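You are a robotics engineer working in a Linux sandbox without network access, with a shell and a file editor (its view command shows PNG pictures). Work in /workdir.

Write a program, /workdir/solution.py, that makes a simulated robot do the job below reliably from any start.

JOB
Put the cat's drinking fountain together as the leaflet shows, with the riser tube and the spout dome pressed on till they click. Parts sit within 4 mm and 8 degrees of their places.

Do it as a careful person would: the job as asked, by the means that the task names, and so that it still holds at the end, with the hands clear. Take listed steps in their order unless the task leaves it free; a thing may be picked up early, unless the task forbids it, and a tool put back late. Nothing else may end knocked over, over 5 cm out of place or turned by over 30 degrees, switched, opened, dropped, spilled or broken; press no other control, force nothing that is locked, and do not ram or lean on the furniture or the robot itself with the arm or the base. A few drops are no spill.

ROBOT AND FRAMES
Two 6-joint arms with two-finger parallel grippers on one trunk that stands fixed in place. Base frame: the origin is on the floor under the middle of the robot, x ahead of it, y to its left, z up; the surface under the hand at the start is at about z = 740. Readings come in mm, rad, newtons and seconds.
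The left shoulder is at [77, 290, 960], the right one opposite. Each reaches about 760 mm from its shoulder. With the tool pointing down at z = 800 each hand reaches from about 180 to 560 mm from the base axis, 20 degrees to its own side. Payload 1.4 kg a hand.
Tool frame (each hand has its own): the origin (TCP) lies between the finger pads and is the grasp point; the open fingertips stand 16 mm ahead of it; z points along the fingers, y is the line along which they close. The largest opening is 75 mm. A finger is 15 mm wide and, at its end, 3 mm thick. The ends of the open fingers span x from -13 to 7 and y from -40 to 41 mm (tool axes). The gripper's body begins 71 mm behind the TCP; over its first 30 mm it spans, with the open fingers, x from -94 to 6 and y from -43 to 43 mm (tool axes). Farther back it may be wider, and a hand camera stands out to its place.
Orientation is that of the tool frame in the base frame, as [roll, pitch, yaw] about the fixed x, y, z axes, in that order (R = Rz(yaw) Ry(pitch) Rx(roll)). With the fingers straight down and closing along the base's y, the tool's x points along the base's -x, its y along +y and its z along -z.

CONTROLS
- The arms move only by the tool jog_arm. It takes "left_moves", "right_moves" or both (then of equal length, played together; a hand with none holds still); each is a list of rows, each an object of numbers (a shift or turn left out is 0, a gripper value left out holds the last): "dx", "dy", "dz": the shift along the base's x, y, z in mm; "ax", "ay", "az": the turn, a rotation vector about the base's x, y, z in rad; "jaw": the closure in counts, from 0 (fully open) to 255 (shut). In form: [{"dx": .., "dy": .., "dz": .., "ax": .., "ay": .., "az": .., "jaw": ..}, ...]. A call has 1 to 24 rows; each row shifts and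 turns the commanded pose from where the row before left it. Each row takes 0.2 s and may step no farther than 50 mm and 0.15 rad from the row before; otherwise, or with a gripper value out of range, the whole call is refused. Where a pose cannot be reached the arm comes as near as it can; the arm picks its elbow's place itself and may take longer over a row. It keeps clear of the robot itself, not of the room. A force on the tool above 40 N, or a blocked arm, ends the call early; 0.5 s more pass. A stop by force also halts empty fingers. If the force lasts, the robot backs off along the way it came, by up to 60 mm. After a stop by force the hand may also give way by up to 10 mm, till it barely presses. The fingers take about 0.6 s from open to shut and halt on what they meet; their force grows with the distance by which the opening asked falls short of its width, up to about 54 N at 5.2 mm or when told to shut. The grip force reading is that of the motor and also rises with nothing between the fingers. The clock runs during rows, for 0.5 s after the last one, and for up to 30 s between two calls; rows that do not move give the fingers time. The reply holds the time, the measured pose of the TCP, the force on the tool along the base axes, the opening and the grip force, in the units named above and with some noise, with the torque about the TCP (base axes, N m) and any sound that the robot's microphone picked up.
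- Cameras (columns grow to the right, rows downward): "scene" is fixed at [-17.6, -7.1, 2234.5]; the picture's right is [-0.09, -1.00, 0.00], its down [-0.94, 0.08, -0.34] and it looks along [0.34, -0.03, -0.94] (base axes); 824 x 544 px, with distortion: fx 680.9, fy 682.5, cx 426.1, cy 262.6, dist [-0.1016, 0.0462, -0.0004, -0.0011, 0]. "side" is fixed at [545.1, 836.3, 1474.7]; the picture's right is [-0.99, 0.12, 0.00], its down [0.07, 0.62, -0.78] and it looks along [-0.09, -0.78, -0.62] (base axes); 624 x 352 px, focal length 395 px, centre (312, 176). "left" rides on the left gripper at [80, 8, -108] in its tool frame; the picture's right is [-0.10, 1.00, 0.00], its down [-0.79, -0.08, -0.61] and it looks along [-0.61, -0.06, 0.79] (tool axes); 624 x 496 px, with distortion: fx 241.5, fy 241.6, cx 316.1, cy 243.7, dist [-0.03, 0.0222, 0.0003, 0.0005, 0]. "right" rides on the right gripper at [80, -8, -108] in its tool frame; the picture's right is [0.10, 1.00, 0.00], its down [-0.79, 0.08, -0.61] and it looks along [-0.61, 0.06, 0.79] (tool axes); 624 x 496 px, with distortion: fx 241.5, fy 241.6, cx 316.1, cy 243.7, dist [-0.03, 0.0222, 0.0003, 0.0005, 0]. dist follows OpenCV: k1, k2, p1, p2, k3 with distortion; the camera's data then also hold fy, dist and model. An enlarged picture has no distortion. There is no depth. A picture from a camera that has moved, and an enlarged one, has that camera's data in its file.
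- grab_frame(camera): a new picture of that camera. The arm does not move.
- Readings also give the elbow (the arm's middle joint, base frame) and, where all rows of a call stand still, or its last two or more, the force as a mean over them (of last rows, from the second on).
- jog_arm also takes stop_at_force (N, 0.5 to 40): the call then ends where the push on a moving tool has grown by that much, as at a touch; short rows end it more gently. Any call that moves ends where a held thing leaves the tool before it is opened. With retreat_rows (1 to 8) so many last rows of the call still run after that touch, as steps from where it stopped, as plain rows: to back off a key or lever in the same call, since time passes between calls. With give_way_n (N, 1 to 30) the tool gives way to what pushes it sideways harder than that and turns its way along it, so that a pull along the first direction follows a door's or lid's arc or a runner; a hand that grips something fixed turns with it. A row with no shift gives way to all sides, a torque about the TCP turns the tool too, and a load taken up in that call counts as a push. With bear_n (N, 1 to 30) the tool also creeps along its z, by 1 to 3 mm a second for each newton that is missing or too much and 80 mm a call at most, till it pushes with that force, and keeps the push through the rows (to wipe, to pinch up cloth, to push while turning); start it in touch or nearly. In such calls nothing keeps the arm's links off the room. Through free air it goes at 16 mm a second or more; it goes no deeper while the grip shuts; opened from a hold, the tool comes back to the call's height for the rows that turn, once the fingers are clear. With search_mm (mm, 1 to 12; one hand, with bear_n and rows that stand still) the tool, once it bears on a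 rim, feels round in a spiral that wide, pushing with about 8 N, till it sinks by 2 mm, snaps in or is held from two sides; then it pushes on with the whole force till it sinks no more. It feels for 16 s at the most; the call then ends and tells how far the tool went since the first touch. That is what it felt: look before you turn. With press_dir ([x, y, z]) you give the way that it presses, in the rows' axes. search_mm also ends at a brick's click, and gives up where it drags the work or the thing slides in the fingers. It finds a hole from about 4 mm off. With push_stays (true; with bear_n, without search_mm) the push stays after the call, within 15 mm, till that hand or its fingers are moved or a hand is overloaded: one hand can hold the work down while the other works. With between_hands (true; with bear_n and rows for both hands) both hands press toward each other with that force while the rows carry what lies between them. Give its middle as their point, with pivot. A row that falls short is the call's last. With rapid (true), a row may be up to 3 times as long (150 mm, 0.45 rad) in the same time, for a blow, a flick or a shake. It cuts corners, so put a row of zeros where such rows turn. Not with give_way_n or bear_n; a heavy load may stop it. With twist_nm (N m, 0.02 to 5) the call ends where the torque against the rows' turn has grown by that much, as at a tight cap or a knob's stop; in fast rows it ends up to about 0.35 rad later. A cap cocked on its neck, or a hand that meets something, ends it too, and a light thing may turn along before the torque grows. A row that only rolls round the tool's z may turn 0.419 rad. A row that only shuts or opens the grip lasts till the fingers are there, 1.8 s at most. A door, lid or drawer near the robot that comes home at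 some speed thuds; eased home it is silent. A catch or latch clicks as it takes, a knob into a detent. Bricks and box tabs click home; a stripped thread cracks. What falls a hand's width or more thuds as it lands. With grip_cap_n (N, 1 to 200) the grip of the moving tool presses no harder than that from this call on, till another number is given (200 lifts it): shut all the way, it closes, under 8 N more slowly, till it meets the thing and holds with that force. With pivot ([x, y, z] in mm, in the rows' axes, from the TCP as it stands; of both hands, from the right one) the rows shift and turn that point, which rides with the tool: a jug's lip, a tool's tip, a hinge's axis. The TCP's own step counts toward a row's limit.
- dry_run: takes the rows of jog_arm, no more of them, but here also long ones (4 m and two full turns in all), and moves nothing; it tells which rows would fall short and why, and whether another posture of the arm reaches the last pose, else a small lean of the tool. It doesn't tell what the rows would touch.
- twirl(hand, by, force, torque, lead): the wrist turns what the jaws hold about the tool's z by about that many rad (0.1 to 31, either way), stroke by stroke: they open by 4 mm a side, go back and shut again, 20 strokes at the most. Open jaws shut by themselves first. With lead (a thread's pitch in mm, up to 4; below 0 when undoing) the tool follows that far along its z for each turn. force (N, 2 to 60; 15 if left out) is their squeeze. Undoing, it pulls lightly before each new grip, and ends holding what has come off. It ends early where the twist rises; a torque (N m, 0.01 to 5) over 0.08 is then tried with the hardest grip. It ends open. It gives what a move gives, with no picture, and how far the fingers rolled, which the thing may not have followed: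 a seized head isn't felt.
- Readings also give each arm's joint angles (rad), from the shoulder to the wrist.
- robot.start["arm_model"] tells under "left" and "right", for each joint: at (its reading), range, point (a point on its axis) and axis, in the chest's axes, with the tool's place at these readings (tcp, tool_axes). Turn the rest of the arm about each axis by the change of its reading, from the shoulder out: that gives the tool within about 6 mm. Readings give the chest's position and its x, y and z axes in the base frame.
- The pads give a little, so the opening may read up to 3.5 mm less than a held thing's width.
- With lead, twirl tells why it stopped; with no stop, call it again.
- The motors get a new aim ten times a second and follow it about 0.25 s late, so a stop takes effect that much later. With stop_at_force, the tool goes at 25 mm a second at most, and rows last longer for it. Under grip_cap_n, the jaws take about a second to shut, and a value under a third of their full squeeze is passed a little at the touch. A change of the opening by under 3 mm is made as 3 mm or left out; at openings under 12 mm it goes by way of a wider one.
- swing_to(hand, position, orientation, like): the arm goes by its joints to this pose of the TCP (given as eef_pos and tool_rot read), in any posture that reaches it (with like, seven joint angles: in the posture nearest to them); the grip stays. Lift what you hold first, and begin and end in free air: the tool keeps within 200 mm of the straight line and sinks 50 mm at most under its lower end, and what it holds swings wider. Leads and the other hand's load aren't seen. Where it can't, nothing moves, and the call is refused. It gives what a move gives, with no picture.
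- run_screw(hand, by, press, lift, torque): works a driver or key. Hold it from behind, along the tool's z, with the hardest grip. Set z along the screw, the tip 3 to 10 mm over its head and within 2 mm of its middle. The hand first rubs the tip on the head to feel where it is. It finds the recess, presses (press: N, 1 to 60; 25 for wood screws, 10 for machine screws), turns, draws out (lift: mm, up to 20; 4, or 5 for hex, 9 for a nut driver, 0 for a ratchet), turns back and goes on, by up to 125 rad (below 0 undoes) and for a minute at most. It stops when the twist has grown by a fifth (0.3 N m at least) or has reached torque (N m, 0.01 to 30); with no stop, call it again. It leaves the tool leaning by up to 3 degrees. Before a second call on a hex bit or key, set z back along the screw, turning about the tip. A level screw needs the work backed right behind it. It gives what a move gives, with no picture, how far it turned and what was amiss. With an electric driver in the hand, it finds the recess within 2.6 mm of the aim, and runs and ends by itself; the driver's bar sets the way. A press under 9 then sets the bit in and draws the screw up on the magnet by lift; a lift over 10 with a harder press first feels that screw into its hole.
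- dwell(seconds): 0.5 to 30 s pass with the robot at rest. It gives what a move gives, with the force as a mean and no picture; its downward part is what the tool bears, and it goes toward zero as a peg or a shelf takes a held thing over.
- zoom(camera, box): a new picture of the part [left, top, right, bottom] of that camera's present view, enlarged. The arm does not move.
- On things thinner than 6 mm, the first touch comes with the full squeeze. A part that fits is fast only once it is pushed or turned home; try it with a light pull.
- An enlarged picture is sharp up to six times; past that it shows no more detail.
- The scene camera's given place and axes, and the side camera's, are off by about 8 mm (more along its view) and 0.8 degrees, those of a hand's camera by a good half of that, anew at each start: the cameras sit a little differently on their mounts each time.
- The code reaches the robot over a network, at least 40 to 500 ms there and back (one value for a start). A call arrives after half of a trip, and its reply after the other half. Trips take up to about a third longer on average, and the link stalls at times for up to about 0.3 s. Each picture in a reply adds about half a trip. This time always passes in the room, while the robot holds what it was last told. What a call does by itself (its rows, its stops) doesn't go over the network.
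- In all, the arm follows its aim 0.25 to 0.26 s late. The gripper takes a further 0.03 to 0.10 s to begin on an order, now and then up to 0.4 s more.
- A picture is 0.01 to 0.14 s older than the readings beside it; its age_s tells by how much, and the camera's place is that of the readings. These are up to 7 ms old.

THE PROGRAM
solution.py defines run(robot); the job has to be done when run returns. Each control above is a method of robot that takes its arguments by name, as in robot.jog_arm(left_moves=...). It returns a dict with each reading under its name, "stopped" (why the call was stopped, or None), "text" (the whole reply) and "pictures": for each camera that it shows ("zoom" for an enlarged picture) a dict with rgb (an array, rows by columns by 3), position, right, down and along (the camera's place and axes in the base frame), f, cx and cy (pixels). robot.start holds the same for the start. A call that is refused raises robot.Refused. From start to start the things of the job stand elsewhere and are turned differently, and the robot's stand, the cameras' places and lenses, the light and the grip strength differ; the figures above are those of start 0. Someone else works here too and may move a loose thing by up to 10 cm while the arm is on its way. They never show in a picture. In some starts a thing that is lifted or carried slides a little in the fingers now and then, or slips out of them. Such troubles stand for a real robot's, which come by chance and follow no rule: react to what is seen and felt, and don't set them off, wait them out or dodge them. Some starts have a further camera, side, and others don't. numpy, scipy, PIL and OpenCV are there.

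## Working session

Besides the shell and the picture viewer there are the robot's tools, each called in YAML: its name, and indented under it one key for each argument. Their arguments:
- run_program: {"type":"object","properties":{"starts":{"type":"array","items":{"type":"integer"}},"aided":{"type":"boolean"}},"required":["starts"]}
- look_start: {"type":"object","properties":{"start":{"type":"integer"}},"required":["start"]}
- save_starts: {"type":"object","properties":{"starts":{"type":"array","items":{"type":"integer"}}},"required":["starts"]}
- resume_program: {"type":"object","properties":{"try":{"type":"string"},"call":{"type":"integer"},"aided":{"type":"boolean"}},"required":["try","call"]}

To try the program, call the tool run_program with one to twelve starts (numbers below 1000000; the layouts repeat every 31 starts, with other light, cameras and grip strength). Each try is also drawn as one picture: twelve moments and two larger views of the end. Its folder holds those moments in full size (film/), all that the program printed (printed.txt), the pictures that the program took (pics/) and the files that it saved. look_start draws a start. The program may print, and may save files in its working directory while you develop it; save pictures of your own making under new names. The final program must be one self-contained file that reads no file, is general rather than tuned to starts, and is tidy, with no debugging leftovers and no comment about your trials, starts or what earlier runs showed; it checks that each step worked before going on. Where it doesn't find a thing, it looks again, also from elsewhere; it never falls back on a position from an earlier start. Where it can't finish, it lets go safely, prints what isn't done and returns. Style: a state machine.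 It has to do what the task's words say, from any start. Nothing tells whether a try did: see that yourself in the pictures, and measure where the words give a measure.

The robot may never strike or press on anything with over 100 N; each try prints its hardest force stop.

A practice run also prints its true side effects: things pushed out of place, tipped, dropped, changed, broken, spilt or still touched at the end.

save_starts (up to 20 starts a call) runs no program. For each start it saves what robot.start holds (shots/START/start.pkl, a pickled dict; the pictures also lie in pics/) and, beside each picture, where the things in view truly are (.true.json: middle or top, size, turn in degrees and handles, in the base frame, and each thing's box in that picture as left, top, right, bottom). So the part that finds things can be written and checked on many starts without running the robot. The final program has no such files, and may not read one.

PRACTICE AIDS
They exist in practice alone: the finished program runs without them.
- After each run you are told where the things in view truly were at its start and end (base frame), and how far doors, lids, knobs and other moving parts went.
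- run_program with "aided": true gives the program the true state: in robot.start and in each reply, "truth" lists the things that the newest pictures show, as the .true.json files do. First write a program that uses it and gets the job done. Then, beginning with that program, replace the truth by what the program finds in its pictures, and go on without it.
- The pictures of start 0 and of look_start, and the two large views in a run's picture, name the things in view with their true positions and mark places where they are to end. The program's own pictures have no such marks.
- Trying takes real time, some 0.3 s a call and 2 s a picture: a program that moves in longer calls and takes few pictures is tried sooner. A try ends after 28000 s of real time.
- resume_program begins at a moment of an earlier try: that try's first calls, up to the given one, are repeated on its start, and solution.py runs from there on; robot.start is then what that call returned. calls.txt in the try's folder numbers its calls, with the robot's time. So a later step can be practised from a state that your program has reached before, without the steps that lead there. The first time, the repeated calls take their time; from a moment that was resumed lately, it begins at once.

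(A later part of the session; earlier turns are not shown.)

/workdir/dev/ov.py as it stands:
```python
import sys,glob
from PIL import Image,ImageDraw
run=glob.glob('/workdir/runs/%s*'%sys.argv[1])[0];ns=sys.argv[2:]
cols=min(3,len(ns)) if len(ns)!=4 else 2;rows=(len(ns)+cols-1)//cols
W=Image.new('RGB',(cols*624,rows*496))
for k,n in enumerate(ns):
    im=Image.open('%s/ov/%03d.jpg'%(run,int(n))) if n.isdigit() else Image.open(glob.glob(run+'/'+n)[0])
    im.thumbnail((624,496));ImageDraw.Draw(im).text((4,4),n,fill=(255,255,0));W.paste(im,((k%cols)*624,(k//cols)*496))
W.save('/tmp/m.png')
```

```bash
cd /workdir; cut -c1-190 runs/019_start9/log.txt | sed -n 18,135p
```

```text
  #17 see left tank m=0.72 sh=0.72 d=[-0.4  0.6 -0.3  0.2  0.4  0.1] sd=[1.7 2.0 2.1 3.0 3.0 3.0] 0.2s
== #17 t=24 real=40 carry tank true c=[460.0, 97.0, 811.0] yaw=-31.0 tilt=2 z=[766.0, 856.0] | est [459.2  97.3 770.1] yaw -30.5 lean 1.6
== #19 t=33 real=53 set_down tank 
  #20 see left plate m=0.82 sh=0.74 d=[-4.6  4.5  2.8  0.1 -0.5 -0.5] sd=[7.1 6.9 6.3 1.7 1.7 1.6] 0.2s
  #20 see left dome m=0.80 sh=1.00 d=[ 0.7 -0.3 -0.2 -0.0 -0.0  0.1] sd=[4.0 3.4 1.2 0.4 0.4 0.5] 0.3s
  #20 see left tank m=0.63 sh=0.73 d=[-0.1 -0.1  0.0  0.9  0.5 -0.0] sd=[1.5 1.5 1.5 3.0 3.0 3.0] 0.2s
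  #21 move l [ -6.0  11.4 -19.9   0.2  -1.2  -0.4] -> [-2.4  2.9 -3.3  0.4  0.4 -0.0] F [ 1.2 -1.6 -2.3] calls 1 
  #22 move l [ -2.4   2.9 -12.3   0.4   0.4  -0.0] -> [-2.9  3.3 -8.7  0.8  0.7 -0.0] F [ 1.6 -3.8  2.6] calls 1 
  #25 move l [ 0.0  0.0 50.0  0.0  0.0  0.0] -> [ 1.9 -1.3  0.4 -0.4 -0.2  0.1] F [-0.8  0.1 -1.1] calls 1 
  #26 see left filter m=0.82 sh=0.44 d=[-1.0  0.2 -0.2  0.1 -0.1  0.1] sd=[4.6 4.2 4.6 0.8 0.8 0.9] 0.2s
  #26 see left plate m=0.82 sh=0.74 d=[ 1.8  0.6  1.2 -0.1  0.0  0.2] sd=[2.5 2.5 3.2 0.5 0.5 0.5] 0.1s
  #26 see left dome m=0.82 sh=1.00 d=[ 0.1  0.1 -0.2  0.0 -0.0  0.0] sd=[0.8 1.1 1.0 0.3 0.3 0.3] 0.0s
  #26 see left stand m=0.49 sh=0.32 d=[ 0.2  0.2 -0.0 -0.0 -0.0 -0.4] sd=[3.6 3.3 1.1 0.3 0.3 2.0] 0.2s
  #26 see left tank m=0.70 sh=0.93 d=[-1.7  0.8  0.5 -0.1 -0.0 -0.2] sd=[1.6 1.6 0.5 0.3 0.3 2.0] 0.1s
== #26 t=40 real=68 choose tank true c=[352.0, 21.0, 782.0] yaw=120.0 tilt=0 z=[740.0, 825.0] | est [352.3  21.3 740.2] yaw 119.6 lean 0.1
== #26 t=40 real=68 plan pump 
== #26 t=40 real=68 approach pump 
  #29 see left cover m=0.82 sh=0.49 d=[ 5.9 -4.0 -4.2 -0.2 -0.1  0.2] sd=[5.4 7.5 5.9 1.6 1.5 1.8] 0.1s
  #29 see left deck m=0.72 sh=0.72 d=[ 0.1  0.6  0.5  0.3  0.4 -0.0] sd=[2.5 1.7 2.3 0.8 0.9 1.0] 0.1s
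  #29 see left filter m=0.92 sh=0.40 d=[-0.2 -0.4  0.8 -0.2  0.1 -0.0] sd=[1.0 0.8 1.6 0.3 0.4 0.4] 0.3s
  #29 see left pump m=0.62 sh=1.00 d=[ 0.1 -0.3 -0.2  0.0 -0.0  0.6] sd=[0.4 0.6 0.6 0.2 0.3 1.0] 0.0s
  #30 move l [  4.0  -7.5 -33.1  -1.0   1.0   0.5] -> [ 0.5  1.4 -0.0  0.3 -0.2  0.1] F [ 0.3 -0.5  0.9] calls 1 
== #30 t=53 real=81 take pump true c=[308.0, 273.0, 763.0] yaw=126.0 tilt=0 z=[740.0, 786.0] | est [308.5 273.5 740. ] yaw 126.0 lean 0.0
  #31 see left pump m=0.56 sh=1.00 d=[-0.5 -1.2 -0.5  0.0  0.6 -0.4] sd=[1.4 2.8 1.6 0.6 0.6 0.7] 0.1s
  #32 move l [  1.1   0.7 -40.3   0.3   0.4  -0.2] -> [ 0.5 -0.8 -0.1 -0.1 -0.1 -0.1] F [ 0.6  0.3 -0.9] calls 1 
  #33 left {} F [-0.2, -0.1, 0.9] op 43.4 50.7 | 
  #34 move l [ 0.0  0.0 35.0  0.0  0.0  0.0] -> [-0.5  0.3 -0.5  0.0  0.2  0.0] F [ 0.6 -0.4 -1.7] calls 1 
  #35 see left pump m=0.62 sh=0.73 d=[1.0 0.7 0.6 0.1 0.1 0.2] sd=[1.9 1.7 2.1 3.0 3.0 3.0] 0.1s
== #35 t=58 real=90 carry pump true c=[309.0, 273.0, 798.0] yaw=126.0 tilt=1 z=[775.0, 821.0] | est [309.4 274.2 775.8] yaw 126.0 lean 0.2
  #37 see left tank m=0.77 sh=0.73 d=[ 1.6  0.3  3.3 -0.6 -0.0 -0.1] sd=[6.8 6.9 5.4 1.7 1.6 1.7] 0.2s
  #37 see left pump m=0.64 sh=0.74 d=[ 0.6  0.2 -0.2  0.6 -1.2 -0.3] sd=[1.5 1.5 1.5 3.1 3.0 3.1] 0.4s
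== #37 t=64 real=100 fit pump 
  #38 move l [  1.5   2.7 -76.2  -0.9   1.3   0.1] -> [ 0.2  1.2 -1.6 -0.0  0.4  0.0] F [ 0.1 -0.8  0.8] calls 1 
  #39 see left tank m=0.85 sh=0.18 d=[1.4 1.1 0.4 0.1 0.1 0.3] sd=[2.5 2.7 2.0 0.7 0.7 0.7] 0.1s
  #39 see left pump m=0.54 sh=0.54 d=[-0.1  0.1 -0.1 -0.1  0.6 -0.0] sd=[0.6 0.5 0.7 0.9 0.9 1.1] 0.0s
  #40 move l [ 1.6  2.1 -1.1  0.2 -0.2  0.3] -> [-1.2 -0.8 -0.6 -0.1  0.1  0.0] F [ 0.4 -1.1 -0.4] calls 1 
  #41 see left tank m=0.82 sh=0.16 d=[ 0.4  0.4  0.1  0.1 -0.0  0.1] sd=[1.4 1.5 0.8 0.4 0.4 0.4] 0.1s
  #41 see left pump m=0.59 sh=0.57 d=[-0.0 -0.0  0.0 -0.0  0.0 -0.1] sd=[0.5 0.5 0.5 0.7 0.7 0.8] 0.0s
  #42 lower l [-0.6 -0.3 -5.7 -0.0  0.1  0.2] -> [ 0.2 -0.2  4.1 -0.3 -0.1 -0.0] F [0.2 0.  6.6] calls 1 
  #43 see left tank m=0.80 sh=0.19 d=[-0.4 -0.4 -0.8 -0.0  0.0 -0.0] sd=[0.7 0.7 1.1 0.4 0.3 0.4] 0.0s
  #43 see left pump m=0.51 sh=0.49 d=[-0.0  0.0  0.0 -0.1  0.2  0.2] sd=[0.4 0.4 0.4 0.6 0.6 0.7] 0.0s
  #44 stir l  F [-1.5  1.6  4.3] calls 1 
  #45 see left tank m=0.78 sh=0.19 d=[-0.3 -0.4 -0.3  0.1  0.0 -0.1] sd=[0.6 0.8 0.9 0.3 0.2 0.4] 0.0s
  #45 see left pump m=0.52 sh=0.49 d=[-0.0  0.0  0.0  0.0  0.0 -0.1] sd=[0.4 0.4 0.4 0.7 0.6 0.7] 0.0s
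  #46 move l [-0.2 -0.9 15.0 -0.5 -0.8 -0.5] -> [ 0.5 -1.7  1.6 -0.4 -0.2  0.3] F [-0.1  0.1 -1.2] calls 1 
  enter 9.5 False height 22.1 [-0.6  1.9 21.9  0.4  0.2 -0.3]
  #47 move l [ 0.5 -1.7 -5.4 -0.4 -0.2  0.3] -> [ 0.8 -0.3 -0.2 -0.2 -0.5 -0.1] F [-0.1  0.8  0.1] calls 1 
  #48 see left tank m=0.82 sh=0.16 d=[-0.8 -1.0  0.2 -0.1  0.1 -0.1] sd=[1.0 1.1 1.1 0.3 0.3 0.4] 0.0s
  #48 see left pump m=0.57 sh=0.56 d=[ 0.0 -0.1  0.0 -0.1 -0.1 -0.1] sd=[0.4 0.4 0.4 0.7 0.6 0.7] 0.0s
  #49 lower l [ 0.2 -0.9 -4.9 -0.2 -0.4 -0.0] -> [-1.9  1.4  3.2 -0.0  0.3  0.2] F [0.3 1.3 6.3] calls 1 
  #50 see left tank m=0.83 sh=0.15 d=[-0.3 -0.0 -0.2  0.1 -0.1 -0.0] sd=[1.1 1.1 1.2 0.3 0.3 0.4] 0.1s
  #50 see left pump m=0.52 sh=0.49 d=[-0.0  0.0  0.0 -0.0  0.1  0.0] sd=[0.4 0.4 0.4 0.6 0.6 0.7] 0.0s
  #51 stir l  F [-1.1  0.4  3.1] calls 1 
  #52 see left tank m=0.80 sh=0.14 d=[ 0.6  0.4  0.2  0.1 -0.0  0.0] sd=[0.6 0.7 1.3 0.3 0.3 0.4] 0.0s
  #52 see left pump m=0.50 sh=0.49 d=[-0.1  0.0  0.1  0.0  0.0  0.0] sd=[0.4 0.4 0.4 0.6 0.6 0.7] 0.1s
  #53 move l [-1.5  1.5 14.8 -0.3 -0.1  0.0] -> [ 0.6  0.1  1.0 -0.2 -0.3 -0.1] F [ 0.8 -1.5 -1.8] calls 1 
  enter 9.5 False height 22.6 [-0.7  0.0 22.5  0.2  0.3  0.1]
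  #54 move l [ 0.6  0.1 -6.0 -0.2 -0.3 -0.1] -> [-4.4  2.3 -3.4  0.5  0.8 -0.1] F [-0.4  0.   0.3] calls 1 
  #55 see left tank m=0.76 sh=0.16 d=[-0.0  0.3  0.2 -0.1  0.0  0.0] sd=[1.1 1.2 1.6 0.3 0.3 0.4] 0.1s
  #55 see left pump m=0.54 sh=0.60 d=[ 0.3 -0.1 -0.2 -0.1 -0.2 -0.1] sd=[0.5 0.4 0.4 0.7 0.6 0.7] 0.0s
  #56 move l [-4.2  3.2 -2.9  0.4  1.0  0.0] -> [-0.6  0.1 -0.3 -0.1 -0.2 -0.1] F [ 0.9 -1.  -0.2] calls 1 
  #57 see left tank m=0.81 sh=0.15 d=[0.6 0.8 0.3 0.0 0.0 0.2] sd=[1.0 1.1 1.1 0.3 0.3 0.4] 0.0s
  #57 see left pump m=0.56 sh=0.54 d=[-0.1  0.1  0.1  0.0  0.1 -0.0] sd=[0.4 0.4 0.4 0.6 0.6 0.7] 0.0s
  #58 lower l [ 0.2  0.9 -4.9 -0.1 -0.3  0.1] -> [-1.2  1.0  3.6 -0.0  0.2  0.1] F [-0.6  1.   5.7] calls 1 
  #59 see left tank m=0.81 sh=0.18 d=[ 0.1 -0.1 -0.3  0.0 -0.1  0.0] sd=[0.7 0.7 1.2 0.3 0.3 0.4] 0.0s
  #59 see left pump m=0.51 sh=0.48 d=[-0.1 -0.0  0.1 -0.0  0.1  0.0] sd=[0.4 0.4 0.4 0.6 0.6 0.7] 0.0s
  #60 stir l  F [-0.6  1.   5.5] calls 1 
  #61 see left tank m=0.81 sh=0.19 d=[-0.3 -0.2 -0.1  0.1 -0.1 -0.1] sd=[0.7 0.8 0.9 0.3 0.2 0.4] 0.0s
  #61 see left pump m=0.53 sh=0.48 d=[-0.1  0.0  0.1  0.1  0.0  0.0] sd=[0.4 0.4 0.4 0.6 0.6 0.7] 0.0s
  #62 move l [-1.4  2.1 14.9 -0.3 -0.3 -0.2] -> [-1.4  1.8  1.3  0.3  0.0  0.2] F [ 0.7 -0.4 -1.5] calls 1 
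  enter 9.5 False height 22.3 [ 1.5 -1.9 22.2 -0.3 -0.0 -0.2]
  #63 move l [-1.4  1.8 -5.7  0.3  0.0  0.2] -> [-4.5  3.7 -3.4  0.4  0.9 -0.1] F [ 0.2  0.  -0.8] calls 1 
  #64 see left tank m=0.75 sh=0.16 d=[ 0.0  0.4 -0.1 -0.1  0.0  0.1] sd=[1.3 1.4 1.1 0.4 0.3 0.4] 0.1s
  #64 see left pump m=0.57 sh=0.67 d=[ 0.3 -0.1 -0.2 -0.1 -0.1 -0.0] sd=[0.5 0.4 0.4 0.7 0.6 0.7] 0.0s
  #65 move l [-5.0  3.4 -2.1  0.4  0.9 -0.1] -> [ 0.0  1.2 -0.5  0.2 -0.1  0.1] F [-0.2  1.1 -0.6] calls 1 
  #66 see left tank m=0.83 sh=0.16 d=[-0.7 -0.6  0.2 -0.0  0.1 -0.1] sd=[0.6 0.6 0.7 0.3 0.2 0.4] 0.0s
  #66 see left pump m=0.54 sh=0.55 d=[-0.1  0.1  0.0  0.0  0.0 -0.0] sd=[0.4 0.4 0.4 0.6 0.6 0.7] 0.0s
  #67 lower l [-0.5  0.8 -5.1  0.0  0.0  0.1] -> [-1.9  1.6  3.7  0.0  0.2  0.0] F [-0.7  1.5  5.6] calls 1 
  #68 see left tank m=0.87 sh=0.15 d=[ 0.2 -0.2 -0.2  0.0 -0.0  0.0] sd=[0.6 0.6 1.1 0.3 0.2 0.4] 0.1s
  #68 see left pump m=0.52 sh=0.48 d=[-0.0  0.0  0.1  0.0 -0.1  0.1] sd=[0.4 0.4 0.4 0.6 0.6 0.7] 0.0s
  #69 stir l  F [0.  0.5 4.6] calls 1 
  #70 see left tank m=0.80 sh=0.15 d=[ 0.5  0.3  0.2  0.0 -0.0  0.0] sd=[0.6 0.6 1.1 0.3 0.2 0.4] 0.1s
  #70 see left pump m=0.51 sh=0.48 d=[-0.1  0.0  0.1 -0.0  0.1  0.0] sd=[0.4 0.4 0.4 0.6 0.6 0.7] 0.0s
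  #71 move l [-1.5  2.0 14.8 -0.1 -0.1 -0.3] -> [ 0.1  0.2  3.2 -0.1 -0.2 -0.1] F [-0.6  0.  -0.8] calls 1 
  enter 9.5 False height 20.4 [-0.2 -0.1 20.3  0.1  0.2  0.1]
!! setback does not go in
== #71 t=110 real=192 recover pump true c=[327.0, 6.0, 787.0] yaw=120.0 tilt=0 z=[764.0, 810.0] | est [327.8   7.5 763.4] yaw 119.7 lean 0.2
  #72 move l [  0.0   0.0 106.5   0.0   0.0   0.0] -> [-2.0  1.1  2.0  0.0  0.0 -0.0] F [-0.1 -0.2 -2. ] calls 1 
  #73 see left pump m=0.64 sh=0.71 d=[-0.4 -0.4  0.5 -0.3  0.2  0.1] sd=[5.0 5.0 5.0 8.0 8.0 8.0] 0.1s
== #73 t=113 real=199 survey pump 
== #73 t=113 real=199 choose pump true c=[329.0, 4.0, 891.0] yaw=120.0 tilt=0 z=[868.0, 914.0] | est [329.3   5.7 868.3] yaw 119.7 lean 0.5
== #73 t=113 real=199 plan pump 
== #73 t=113 real=199 carry pump true c=[329.0, 4.0, 891.0] yaw=120.0 tilt=0 z=[868.0, 914.0] | est [329.3   5.7 868.3] yaw 119.7 lean 0.5
  #75 see left tank m=0.80 sh=0.77 d=[-0.3 -1.5  0.1 -0.2 -0.1 -0.3] sd=[3.2 3.3 3.1 0.7 0.7 0.8] 0.2s
  #75 see left pump m=0.64 sh=0.74 d=[ 0.4  0.2 -0.2  0.4 -1.0 -0.1] sd=[1.5 1.5 1.6 3.1 3.1 3.1] 0.4s
== #75 t=114 real=204 fit pump 
  #76 move l [ -2.5   1.1 -80.3  -0.5   1.3  -0.1] -> [-0.3  0.5 -2.7  0.3  0.3  0.1] F [ 0.3 -0.1  0. ] calls 1 
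  #77 see left tank m=0.80 sh=0.19 d=[ 1.2  1.2 -0.2  0.0  0.2  0.4] sd=[2.5 2.8 2.1 0.7 0.7 0.7] 0.1s
  #77 see left pump m=0.53 sh=0.58 d=[-0.0  0.2 -0.1  0.0  0.6 -0.1] sd=[0.6 0.5 0.7 0.9 0.9 1.1] 0.0s
  #78 lower l [ 0.7  1.6 -7.5  0.2 -0.2  0.6] -> [-1.3 -0.3 11.9 -0.3  0.2 -0.2] F [ 0.  -0.7  3.5] calls 1 
  #79 see left tank m=0.71 sh=0.23 d=[ 0.2  0.6 -0.2  0.1 -0.1  0.1] sd=[1.0 1.1 1.3 0.4 0.3 0.4] 0.1s
  #79 see left pump m=0.41 sh=0.30 d=[-0.1 -0.2 -0.0 -0.1  0.3  0.2] sd=[0.5 0.4 0.5 0.7 0.6 0.8] 0.4s
  enter 9.5 True height -0.2 [ 1.0 -0.1 -0.3  0.1  0.2  0.3]
  #80 move l [-1.1  0.2 -5.7 -0.1 -0.2 -0.3] -> [ 0.3  1.6 -5.5 -0.1 -0.2  0.2] F [1.  0.3 7.3] calls 1 
== #80 t=122 real=220 release pump true c=[328.0, 7.0, 767.0] yaw=120.0 tilt=0 z=[744.0, 790.0] | est [327.7   6.  742.6] yaw 119.4 lean 0.1
  #83 move l [  0.0   0.0 101.7   0.0   0.0   0.0] -> [-0.0 -1.5  2.3 -0.2 -0.1 -0.1] F [-1.   0.5 -0.2] calls 1 
== #83 t=127 real=225 check pump 
  #84 see left tank m=0.69 sh=0.72 d=[-1.2 -0.6  1.0  0.1  0.2 -0.2] sd=[3.3 3.5 2.5 0.8 0.7 0.8] 0.2s
  #84 see left pump m=0.64 sh=0.88 d=[ 0.3  1.2 -0.1  0.6  0.7  0.3] sd=[1.3 1.3 1.3 1.6 1.6 1.6] 0.6s
== #84 t=127 real=227 choose pump true c=[328.0, 7.0, 767.0] yaw=120.0 tilt=0 z=[744.0, 790.0] | est [328.4   7.6 743.2] yaw 119.7 lean 0.4
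== #84 t=127 real=227 plan foam 
== #84 t=127 real=228 approach foam 
  #88 see right tank m=0.79 sh=0.29 d=[-3.8 13.5 12.6  3.8 -1.9 -0.3] sd=[10.7 11.1 11.5  3.4  3.4  3.5] 0.4s
  #88 see right pump m=0.76 sh=0.22 d=[-1.1  1.7  1.4 -2.7 -0.7 -0.6] sd=[0.5 0.9 0.9 0.8 0.6 0.5] 0.3s
  #88 see right riser m=0.78 sh=0.56 d=[-3.7  5.6  1.8 -0.6 -0.3 -0.7] sd=[4.7 3.9 2.6 0.8 0.5 0.9] 0.1s
  #88 see right filter m=0.76 sh=0.16 d=[-0.6  0.0  0.2  0.0  0.0  0.2] sd=[2.4 1.8 1.0 0.3 0.3 0.7] 0.5s
  #88 see right stand m=0.55 sh=0.43 d=[-0.9  1.8 -1.0  0.1 -0.1  0.1] sd=[2.4 1.8 1.2 0.3 0.3 1.3] 0.1s
  #88 see right foam m=0.86 sh=1.00 d=[-0.6  2.0 -0.0 -0.0 -0.1 -0.1] sd=[3.2 3.2 0.7 0.3 0.3 2.0] 0.3s
```

```bash
cd /workdir; cut -c1-170 runs/019_start9/log.txt | sed -n 136,175p; python dev/ov.py 019_start9 39 41 43 45 77 88
```

```text
== #88 t=142 real=244 plan foam 
== #88 t=142 real=244 approach foam 
  #90 see right tank m=0.80 sh=0.19 d=[ 2.0  0.9  1.5  0.2 -0.1  0.0] sd=[2.3 2.0 1.8 0.5 0.5 0.4] 0.1s
  #90 see right pump m=0.71 sh=0.16 d=[-0.9  2.5 -1.3  0.4  0.2  0.2] sd=[0.9 3.1 2.8 2.0 1.0 0.8] 0.1s
  #90 see right riser m=0.79 sh=0.24 d=[-0.5 -0.2  1.3 -0.3 -0.1 -0.1] sd=[0.9 0.9 1.4 0.4 0.3 0.3] 0.3s
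  #90 see right stand m=0.69 sh=0.33 d=[-0.1 -0.1 -0.1 -0.0 -0.0  0.1] sd=[0.7 0.5 1.0 0.3 0.3 0.5] 0.0s
  #90 see right foam m=0.85 sh=1.00 d=[-0.1 -0.0  0.3  0.0 -0.0  0.1] sd=[0.4 0.3 0.6 0.3 0.3 0.8] 0.0s
  #91 move r [  0.4   1.4 -25.1  -0.1  -0.1   0.3] -> [ -0.4   1.9 -19.1   0.2   0.1   0.5] F [-0.2 -0.4  0.4] calls 1 
== #91 t=148 real=252 take foam true c=[232.0, -76.0, 755.0] yaw=75.0 tilt=0 z=[740.0, 770.0] | est [231.4 -74.3 740.1] yaw 75.1 lean 0.1
  #92 see right foam m=0.57 sh=1.00 d=[-0.5 -0.6 -1.3  0.1  0.3 -0.1] sd=[0.5 0.6 1.0 0.3 0.3 0.6] 0.1s
  #93 move r [ -0.0   1.6 -45.6   0.2   0.3   0.3] -> [ -1.4   2.0 -45.2   0.2   0.2   0.6] F [-0.5 -0.2  0. ] calls 1 
!! setback the fingers met something
== #93 t=150 real=255 recover foam true c=[232.0, -76.0, 755.0] yaw=75.0 tilt=0 z=[740.0, 770.0] | est [231.3 -74.2 740. ] yaw 75.0 lean 0.0
  #96 move r [ 0.0  0.0 44.3  0.0  0.0  0.0] -> [ -4.8   1.1 -46.6   0.8   1.1   0.6] F [ 0.8  0.6 -0.7] calls 1 
== #96 t=153 real=259 survey foam 
  truth foam {'name': 'foam block', 'centre': [232.0, -76.0, 755.0], 'size': [44.0, 22.0, 30.0], 'yaw': 75.0, 'tilt': 0, 'foot_top_z': [740.0, 770.0]}
== #99 t=160 real=267 choose foam true c=[232.0, -76.0, 755.0] yaw=75.0 tilt=0 z=[740.0, 770.0] | est [232. -76. 740.] yaw 75.0 lean 0.0
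== #99 t=160 real=267 plan foam 
== #99 t=160 real=268 approach foam 
  #102 see right tank m=0.70 sh=0.32 d=[ 0.3 -0.9 -3.6 -0.2 -0.1 -0.1] sd=[9.7 8.5 8.4 1.5 1.5 1.5] 0.1s
  #102 see right pump m=0.58 sh=0.40 d=[ 1.0 -3.8  0.6 -2.4  0.5 -0.6] sd=[0.7 2.6 2.3 1.9 0.9 0.7] 0.5s
  #102 see right riser m=0.57 sh=0.90 d=[ 0.5 -2.1 -0.1  0.3  0.1  0.3] sd=[1.2 1.2 1.4 0.3 0.4 0.4] 0.2s
  #102 see right filter m=0.88 sh=0.27 d=[-0.1 -0.0 -0.3 -0.1 -0.1  0.0] sd=[0.8 1.1 1.0 0.3 0.3 0.3] 0.0s
  #102 see right stand m=0.85 sh=0.23 d=[-0.3 -1.4  1.0 -0.2  0.0 -0.0] sd=[0.5 0.6 1.1 0.2 0.3 0.4] 0.0s
  #102 see right foam m=0.82 sh=0.88 d=[-0.3  0.8 -0.1  0.1 -0.0  0.0] sd=[3.2 3.2 0.8 0.2 0.3 2.0] 0.2s
  #104 move r [   4.9  130.4 -163.7    7.3   -0.3   51.1] -> [   1.0  138.0 -163.6    6.3    0.7   54.6] F [-0.3  0.1 -0.3] calls 2 
== #104 t=170 real=281 take foam true c=[232.0, -76.0, 755.0] yaw=75.0 tilt=0 z=[740.0, 770.0] | est [231.7 -75.4 740. ] yaw 75.0 lean 0.0
  #105 see right foam m=0.70 sh=1.00 d=[-0.0  0.2 -1.4  0.7 -0.3 -0.5] sd=[8.2 7.8 6.0 1.5 1.5 1.6] 0.1s
  #107 move r [   0.0  135.4 -191.8    7.0    0.7   54.1] -> [  -2.7  135.7 -174.0    5.7    1.2   53.6] F [-1.4  0.4  0.6] calls 2 
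!! setback the fingers met something
== #107 t=176 real=290 recover foam true c=[232.0, -76.0, 755.0] yaw=75.0 tilt=0 z=[740.0, 770.0] | est [231.7 -75.3 740. ] yaw 74.9 lean 0.1
  #110 move r [0.0 0.0 4.0 0.0 0.0 0.0] -> [0.0 0.4 3.9 0.0 0.0 0.4] F [-0.6 -0.1  0.4] calls 1 
== #110 t=180 real=294 survey foam 
  truth foam {'name': 'foam block', 'centre': [232.0, -76.0, 755.0], 'size': [44.0, 22.0, 30.0], 'yaw': 75.0, 'tilt': 0, 'foot_top_z': [740.0, 770.0]}
== #112 t=185 real=303 choose foam true c=[232.0, -76.0, 755.0] yaw=75.0 tilt=0 z=[740.0, 770.0] | est [232. -76. 740.] yaw 75.0 lean 0.0
== #112 t=185 real=303 plan foam 
== #112 t=185 real=303 approach foam 
  #115 see right tank m=0.89 sh=0.29 d=[-2.8  6.3  5.0 -0.5  0.2  0.0] sd=[6.7 6.7 6.6 1.6 1.6 1.6] 0.2s
  #115 see right pump m=0.70 sh=0.28 d=[ 0.2  0.6 -1.5  0.6 -0.2  0.4] sd=[0.5 1.4 1.1 1.1 0.6 0.5] 0.6s
  #115 see right riser m=0.72 sh=0.43 d=[ 0.2 -0.3  0.4 -0.1 -0.1  0.0] sd=[0.7 0.8 1.1 0.3 0.3 0.3] 0.1s
```

View /tmp/m.png

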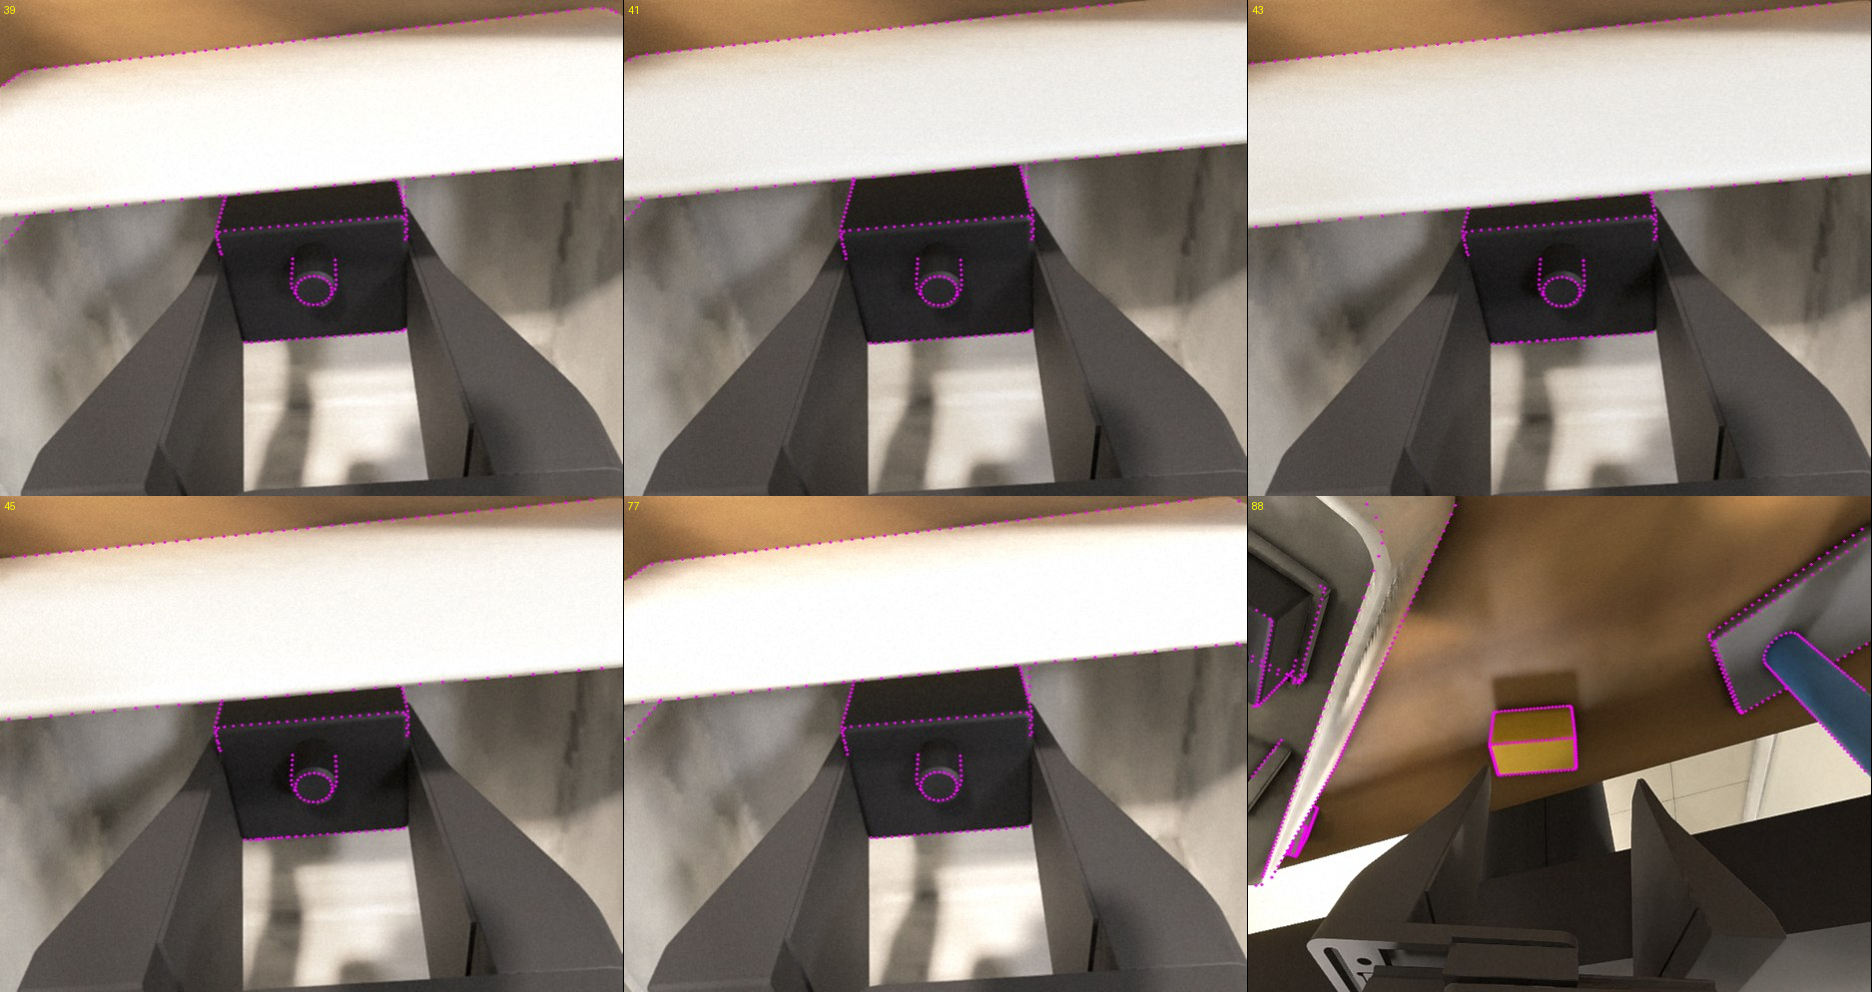

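```bash
cd /workdir; grep -vE ' see ' runs/019_start18/log.txt | cut -c1-175 | sed -n 16,135p
```

```text
== #25 t=39 real=67 choose tank true c=[326.0, -24.0, 782.0] yaw=45.0 tilt=0 z=[740.0, 825.0] | est [326.4 -24.7 740.2] yaw 44.7 lean 0.2
== #25 t=39 real=67 plan pump 
== #25 t=39 real=67 approach pump 
  #30 move r [  1.9   0.1 -22.7  -1.1   0.3   1.5] -> [-0.8  0.2  1.2  0.2 -0.0 -0.0] F [-0.7 -2.4  0.3] calls 1 
== #30 t=55 real=84 take pump true c=[263.0, 89.0, 763.0] yaw=64.0 tilt=0 z=[740.0, 786.0] | est [263.   88.6 740. ] yaw 64.4 lean 0.2
  #32 move r [  1.6  -0.2 -37.6   0.0  -0.2  -0.1] -> [-0.3 -0.0 -0.0  0.3  0.1  0.1] F [-0.8 -0.5  0.6] calls 1 
  !! TRUTH moved pump [263.0, 89.0, 763.0] 64.0 -> [260.0, 91.0, 763.0] 55.0 #33
  #33 right {} F [-0.2, -1.2, -0.2] op 43.4 54.7 | 
  #34 move r [ 0.0  0.0 35.0  0.0  0.0  0.0] -> [-0.7  0.4  2.3  0.2 -0.3  0.2] F [ 0.8  0.9 -1.6] calls 1 
== #35 t=60 real=95 carry pump true c=[260.0, 91.0, 795.0] yaw=55.0 tilt=0 z=[772.0, 818.0] | est [260.2  90.  772.8] yaw 55.0 lean 2.4
== #37 t=64 real=104 fit pump 
  #38 move r [ -0.3   0.5 -82.0  -0.1   0.6  -0.3] -> [ 1.2 -0.2  0.2  0.1 -0.0  0.1] F [ 0.2 -0.2 -0.7] calls 1 
  #40 lower r [ 1.4  1.9 -4.7  0.1 -0.0  0.4] -> [ 0.1 -1.1 10.7 -0.1  0.1 -0.1] F [ 0.1 -1.1  2.2] calls 1 
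  enter 9.5 True height 1.3 [ 0.3  0.3  1.2  0.1 -0.3 -0.1]
  #42 move r [-0.2 -0.2 -7.2 -0.1  0.3  0.1] -> [-0.3 -0.8 -6.8 -0.0  0.2  0.1] F [-1.  -1.4  4. ] calls 1 
== #42 t=72 real=119 release pump true c=[308.0, -4.0, 768.0] yaw=45.0 tilt=3 z=[744.0, 792.0] | est [307.2  -3.9 744. ] yaw 44.6 lean 0.1
  #45 move r [ 0.0  0.0 99.9  0.0  0.0  0.0] -> [-1.4 -0.2 -0.2 -0.2  0.2 -0.2] F [ 0.3  1.  -0.2] calls 1 
== #45 t=77 real=124 check pump 
== #46 t=77 real=126 choose pump true c=[308.0, -4.0, 767.0] yaw=45.0 tilt=0 z=[744.0, 790.0] | est [306.9  -4.2 743.3] yaw 44.7 lean 0.2
== #46 t=77 real=126 plan foam 
== #46 t=77 real=126 approach foam 
  #51 move l [  2.2   5.7 -27.6   0.6  -0.3  -0.2] -> [-0.1 -0.1  0.3  0.1 -0.6  0.0] F [ 0.4 -0.6  1.3] calls 1 
== #51 t=91 real=142 take foam true c=[401.0, 217.0, 755.0] yaw=-34.0 tilt=0 z=[740.0, 770.0] | est [401.1 216.6 739.9] yaw -33.5 lean 0.1
  #53 move l [ -0.0   2.7 -26.2   0.5  -0.8   0.0] -> [ 0.3  1.1  0.6  0.3 -0.1 -0.0] F [ 0.6 -0.4  0.8] calls 1 
  #54 left {} F [0.0, -1.3, -0.3] op 34.4 4.5 | stopped in row 5 (left hand): the held thing left the tool; the commanded pose is now the measured one
!! setback stopped in row 5 (left hand): the held thing left the tool; the commanded pose is now the measured one
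== #54 t=94 real=147 recover foam true c=[402.0, 216.0, 755.0] yaw=-33.0 tilt=0 z=[740.0, 770.0] | est [401.1 216.7 739.9] yaw -33.4 lean 0.2
  #57 move l [  0.0   0.0 131.6   0.0   0.0   0.0] -> [ 0.4  0.8 -0.5  0.1  0.1  0.0] F [ 0.7 -0.3 -0.5] calls 1 
== #57 t=100 real=154 survey foam 
  truth foam {'name': 'foam block', 'centre': [402.0, 216.0, 755.0], 'size': [44.0, 22.0, 30.0], 'yaw': -33.0, 'tilt': 0, 'foot_top_z': [740.0, 770.0]}
== #60 t=104 real=160 choose foam true c=[402.0, 216.0, 755.0] yaw=-33.0 tilt=0 z=[740.0, 770.0] | est [402. 216. 740.] yaw -33.0 lean 0.0
== #60 t=104 real=160 plan foam 
== #60 t=104 real=160 approach foam 
  #63 move l [  2.5  -1.4 -24.8  -0.3  -0.7  -0.3] -> [ 2.3 -0.8  0.8  0.0 -0.7 -0.0] F [ 0.4 -0.2  0.4] calls 1 
== #63 t=110 real=167 take foam true c=[402.0, 216.0, 755.0] yaw=-33.0 tilt=0 z=[740.0, 770.0] | est [402.1 216.  740. ] yaw -33.3 lean 0.1
  #65 move l [  1.3  -0.6 -24.6   0.1  -0.8  -0.2] -> [ 2.0 -0.4  0.6 -0.1 -0.4 -0.0] F [-0.5  0.7  1. ] calls 1 
  #67 move l [ 0.0  0.0 35.0  0.0  0.0  0.0] -> [-0.7  0.2  0.5  0.1  0.3 -0.0] F [-1.   0.2 -0.4] calls 1 
== #68 t=115 real=175 carry foam true c=[402.0, 216.0, 789.0] yaw=-33.0 tilt=0 z=[774.0, 804.0] | est [403.4 216.8 775.8] yaw -33.5 lean 3.1
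== #71 t=122 real=188 fit foam 
  #72 move l [ -5.5  -3.5 -80.2  -0.6   1.5  -0.0] -> [ 1.1  0.1 -0.5 -0.0  0.2 -0.4] F [-0.3 -0.4  0.1] calls 1 
  #74 lower l [ 1.3 -1.2 -5.9 -0.2  0.3 -0.7] -> [-1.3 -0.0  5.2  0.3  0.1  0.1] F [-0.4 -0.6  3.1] calls 1 
  #76 stir l  F [-0.3 -0.2  2.7] calls 1 
  enter 9.5 True height -0.4 [-4.1  3.1 -1.2  1.1  2.4 -0.7]
  #78 move l [ 2.7 -2.4 -4.7 -1.1 -2.4  0.7] -> [ 2.2 -0.1 -5.1 -0.2 -0.6  0.1] F [ 0.4 -0.3  1.1] calls 1 
== #78 t=138 real=219 release foam true c=[331.0, -30.0, 764.0] yaw=-135.0 tilt=17 z=[747.0, 782.0] | est [326.9 -28.  742.3] yaw -135.6 lean 0.8
  #81 move l [ 0.0  0.0 98.5  0.0  0.0  0.0] -> [-0.8 -0.0  2.8  0.0  0.0  0.0] F [-0.6 -0.4 -0.7] calls 1 
== #81 t=143 real=225 check foam 
== #82 t=143 real=228 plan foam 
== #82 t=143 real=228 approach foam 
  #87 move r [ -5.1   2.5 -26.9  -0.1  -0.1  -0.4] -> [-4.0  1.2  0.4  0.1 -0.1 -0.6] F [-0.3  0.   1.2] calls 1 
== #87 t=160 real=248 take foam true c=[332.0, -31.0, 762.0] yaw=-135.0 tilt=25 z=[744.0, 781.0] | est [330.6 -29.8 745.7] yaw -135.4 lean 10.3
  #89 move r [ -2.8   0.1 -25.5   0.2   0.2  -0.5] -> [-2.3 -0.5  0.8  0.4 -0.2 -0.5] F [-0.3  0.1 -0.1] calls 1 
  #91 move r [ 0.0  0.0 35.0  0.0  0.0  0.0] -> [-3.1 -1.1  0.7 -0.4  0.4 -0.4] F [-0.1  0.  -0.7] calls 1 
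!! setback not where expected: foam
== #92 t=166 real=260 recover foam true c=[337.0, -27.0, 797.0] yaw=-135.0 tilt=25 z=[778.0, 815.0] | est [335.1 -27.3 780. ] yaw -135.0 lean 10.8
  #93 move r [ 0.0  0.0 92.8  0.0  0.0  0.0] -> [-2.0 -0.0  1.2 -0.2  0.3 -0.6] F [-1.2 -0.2 -1. ] calls 1 
== #94 t=169 real=268 survey foam 
== #94 t=169 real=268 choose foam true c=[339.0, -26.0, 888.0] yaw=-134.0 tilt=25 z=[869.0, 907.0] | est [332.  -22.1 870.8] yaw -133.6 lean 22.3
== #94 t=169 real=268 plan foam 
== #94 t=169 real=268 carry foam true c=[339.0, -26.0, 888.0] yaw=-134.0 tilt=25 z=[869.0, 907.0] | est [332.  -22.1 870.8] yaw -133.6 lean 22.3
== #97 t=177 real=285 fit foam 
  #98 move r [ -1.4  -3.7 -81.7   2.5   3.9   0.4] -> [-3.5 -0.3 -2.5 -0.5  1.6  0.5] F [-0.1  1.3  0.6] calls 1 
  #100 move r [-2.1 -0.9 -4.3  0.1  1.3  0.1] -> [-1.2  0.9 -1.4 -0.2  0.4  0.3] F [-1.5 -0.5  0.7] calls 1 
  #102 lower r [-1.6  0.9 -6.6  0.1  0.4  0.2] -> [-3.2 -1.7 -3.8 -0.5  1.1  0.1] F [-1.1 -0.2 10. ] calls 1 
  #104 stir r  F [-0.1  0.7  3.9] calls 1 
  #106 move r [-3.8 -1.0  7.5  0.0  1.2  0.2] -> [-2.4 -1.5 -0.3 -0.5  0.9 -0.1] F [ 0.  -0.7  0.6] calls 1 
  enter 9.5 False height 24.2 [ 2.8  1.7 23.8  0.5 -0.9  0.1]
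  #107 move r [-2.4 -1.5 -7.3 -0.5  0.9 -0.1] -> [-3.7 -3.4 -1.6 -0.9  1.0  0.1] F [-1.2  0.5  0. ] calls 1 
  #109 move r [-4.2 -3.5 -1.4 -0.9  1.0  0.0] -> [-2.2 -1.5 -1.0 -0.5  0.6 -0.1] F [ 0.2  0.5 -0.6] calls 1 
  #111 move r [-2.5 -1.9 -0.9 -0.4  0.6 -0.1] -> [-0.1 -0.5 -0.5 -0.2  0.3 -0.0] F [ 0.2 -0.2 -0.6] calls 1 
  #113 lower r [-0.2 -0.3 -5.2 -0.1  0.1 -0.1] -> [-0.5 -0.8 -4.4 -0.1  0.2 -0.1] F [-0.3 -0.5  9.8] calls 1 
  #115 stir r  F [0.3 1.5 6.2] calls 1 
  #117 move r [-0.2  0.0  7.5  0.2  0.1 -0.3] -> [-1.3 -2.0 -1.2 -0.4  0.7  0.2] F [-0.5  0.  -0.7] calls 1 
  enter 9.5 False height 25.0 [ 1.7  2.3 24.7  0.4 -0.7 -0.2]
  #118 move r [-1.3 -2.0 -8.2 -0.4  0.7  0.2] -> [-4.0 -1.2 -2.5 -0.6  1.0 -0.1] F [ 0.1 -0.8  1.5] calls 1 
  #120 move r [-4.4 -0.7 -2.2 -0.7  0.8  0.1] -> [-0.4 -0.0 -0.7 -0.0  0.2  0.1] F [-1.1 -1.4  0. ] calls 1 
  #122 move r [-2.4  0.7 -0.4 -0.2  0.3  0.3] -> [-0.6  0.4 -1.0 -0.1  0.1  0.2] F [ 0.5  0.4 -0.3] calls 1 
  #124 lower r [-1.4  1.3 -5.7 -0.0 -0.1  0.3] -> [-1.3  0.7 -4.6 -0.1  0.1  0.2] F [ 0.7 -0.9 11. ] calls 1 
  #126 stir r  F [0.7 0.3 6.2] calls 1 
  #128 move r [-1.2  1.8  7.5  0.3  0.1  0.3] -> [ 2.4  1.7  3.8  0.3 -0.3 -0.0] F [ 0.1  0.9 -1.3] calls 1 
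  enter 9.5 False height 19.9 [-2.6 -1.9 19.8 -0.3  0.3  0.0]
  #129 move r [ 2.4  1.7 -3.2  0.3 -0.3 -0.0] -> [-1.7 -0.2 -0.4 -0.2  0.4  0.2] F [-1.1 -0.9  0.3] calls 1 
  #131 lower r [-1.8  0.1 -5.3 -0.2  0.4  0.1] -> [-0.8 -0.3 -4.5 -0.2  0.4  0.0] F [ 0.5 -0.3 11.5] calls 1 
  #133 stir r  F [0.6 0.1 6.6] calls 1 
  #135 move r [-1.5  0.8  7.8  0.3  0.5 -0.0] -> [ 1.0  0.3  0.9 -0.1 -0.0  0.0] F [ 0.5  1.1 -0.4] calls 1 
  enter 9.5 False height 22.7 [-1.0 -0.3 22.6  0.1  0.0 -0.0]
!! setback does not go in
== #135 t=231 real=408 recover foam true c=[329.0, -28.0, 779.0] yaw=44.0 tilt=2 z=[763.0, 795.0] | est [328.6 -29.4 765.8] yaw 44.6 lean 0.2
  #136 move r [  0.0   0.0 104.6   0.0   0.0   0.0] -> [ 1.9  2.4  2.0  0.4 -0.4 -0.2] F [ 0.1 -1.2 -0.4] calls 1 
== #137 t=234 real=415 survey foam 
== #137 t=234 real=415 choose foam true c=[328.0, -29.0, 882.0] yaw=44.0 tilt=2 z=[866.0, 897.0] | est [326.5 -31.5 868.6] yaw 44.5 lean 1.0
== #137 t=234 real=415 plan foam 
== #137 t=234 real=415 carry foam true c=[328.0, -29.0, 882.0] yaw=44.0 tilt=2 z=[866.0, 897.0] | est [326.5 -31.5 868.6] yaw 44.5 lean 1.0
== #138 t=240 real=423 set_down foam 
  #140 move r [  0.9  -2.1 -23.5  -0.9   1.7  -0.0] -> [-0.4 -3.1 -0.7 -0.4  0.1  0.3] F [-1.2 -0.2  4.3] calls 1 
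  #141 move r [-0.4 -3.1 -9.7 -0.4  0.1  0.3] -> [ 1.2 -2.6 -4.3 -0.8 -0.3  0.3] F [0.9 0.6 4.4] calls 1 
  #142 move r [  1.2  -2.6 -13.3  -0.8  -0.3   0.3] -> [ 0.3 -2.9 -5.3 -0.7 -0.3  0.1] F [1.1 1.4 5.1] calls 1 
  #145 move r [ 0.0  0.0 50.0  0.0  0.0  0.0] -> [-0.9 -0.5 -0.1  0.1  0.2  0.0] F [-0.3 -1.  -1.5] calls 1 
== #146 t=249 real=441 plan foam 
== #146 t=249 real=441 approach foam 
  #149 move r [ -0.1  -4.4 -29.1  -0.8   0.0  -0.7] -> [ 1.9 -1.3  1.8 -0.3 -0.4  0.0] F [ 0.6 -0.5  0.5] calls 1 
== #149 t=254 real=448 take foam true c=[301.0, -349.0, 755.0] yaw=30.0 tilt=0 z=[740.0, 770.0] | est [ 301.1 -347.9  739.8] yaw 29.7 lean 0.2
  #151 move r [  1.4  -2.9 -24.1  -0.8  -0.9  -0.1] -> [ 2.4 -1.6  1.5 -0.2 -0.6 -0.0] F [0.2 0.5 0.5] calls 1 
  #153 move r [ 0.0  0.0 35.0  0.0  0.0  0.0] -> [-1.9 -0.2 -0.7 -0.0  0.5 -0.1] F [ 0.1  0.  -0.7] calls 1 
== #154 t=259 real=458 carry foam true c=[302.0, -349.0, 790.0] yaw=30.0 tilt=0 z=[775.0, 806.0] | est [ 303.6 -347.3  775.8] yaw 30.6 lean 3.4
== #156 t=265 real=467 fit foam 
  #157 move r [ -0.7   0.9 -78.9   1.2   1.5   0.9] -> [-2.7  2.3 -1.0  0.2  0.2  0.2] F [0.1 0.5 1.7] calls 1 
  #159 move r [-2.6  1.9 -1.2  0.2 -0.3 -0.5] -> [-1.2  0.6 -0.1  0.2  0.1  0.0] F [1.7 0.7 0. ] calls 1 
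  #161 move r [-2.1  1.9  0.3  0.2 -0.1  0.1] -> [-1.2  1.3  0.1  0.1 -0.0 -0.0] F [ 1.1  0.8 -1.1] calls 1 
  #163 lower r [-1.5  1.2 -4.7  0.3 -0.2  0.0] -> [ 0.0  0.5  4.5  0.1 -0.1 -0.1] F [-0.6 -1.2  3.3] calls 1 
  #165 stir r  F [-0.5 -0.8  4.1] calls 1 
  #167 move r [ 1.0 -1.2 17.4  6.6  4.6  0.4] -> [ 0.9  2.3  1.9  0.5 -0.3  0.1] F [-0.6 -0.4 -0.7] calls 1 
  enter 9.5 False height 21.8 [-1.0 -2.6 21.6 -0.5  0.3 -0.1]
  #168 move r [ 0.9  2.3 -5.1  0.5 -0.3  0.1] -> [-1.0  0.1 -1.7  0.0  0.3  0.0] F [-0.9 -0.9  0.8] calls 1 
  #170 move r [-1.2  1.2 -3.1  3.5  4.8 -0.9] -> [ 0.4 -0.6 -5.1  0.2  0.1 -0.1] F [-2.  -1.2  2.7] calls 1 
  #172 right {} F [-0.9, 0.2, 0.8] op 36.0 4.2 | stopped in row 8 (right hand): the held thing left the tool; the commanded pose is now the measured one
  #172 lower r [ 0.2 -0.4 -9.9  0.2  0.2 -0.3] -> [  2.0   0.1 -11.2   0.5  -0.3  -0.4] F [-0.9  0.2  0.8] calls 1 stopped in row 8 (right hand): the held thing left the tool;
!! setback stopped in row 8 (right hand): the held thing left the tool; the commanded pose is now the measured one
== #172 t=290 real=508 recover foam true c=[329.0, -29.0, 780.0] yaw=44.0 tilt=3 z=[764.0, 795.0] | est [328.  -30.  765.9] yaw 45.1 lean 0.6
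  #173 move r [  0.0   0.0 109.4   0.0   0.0   0.0] -> [-0.4  1.2  3.6 -0.0 -0.0  0.6] F [-0.4  0.1 -0.4] calls 1 
```

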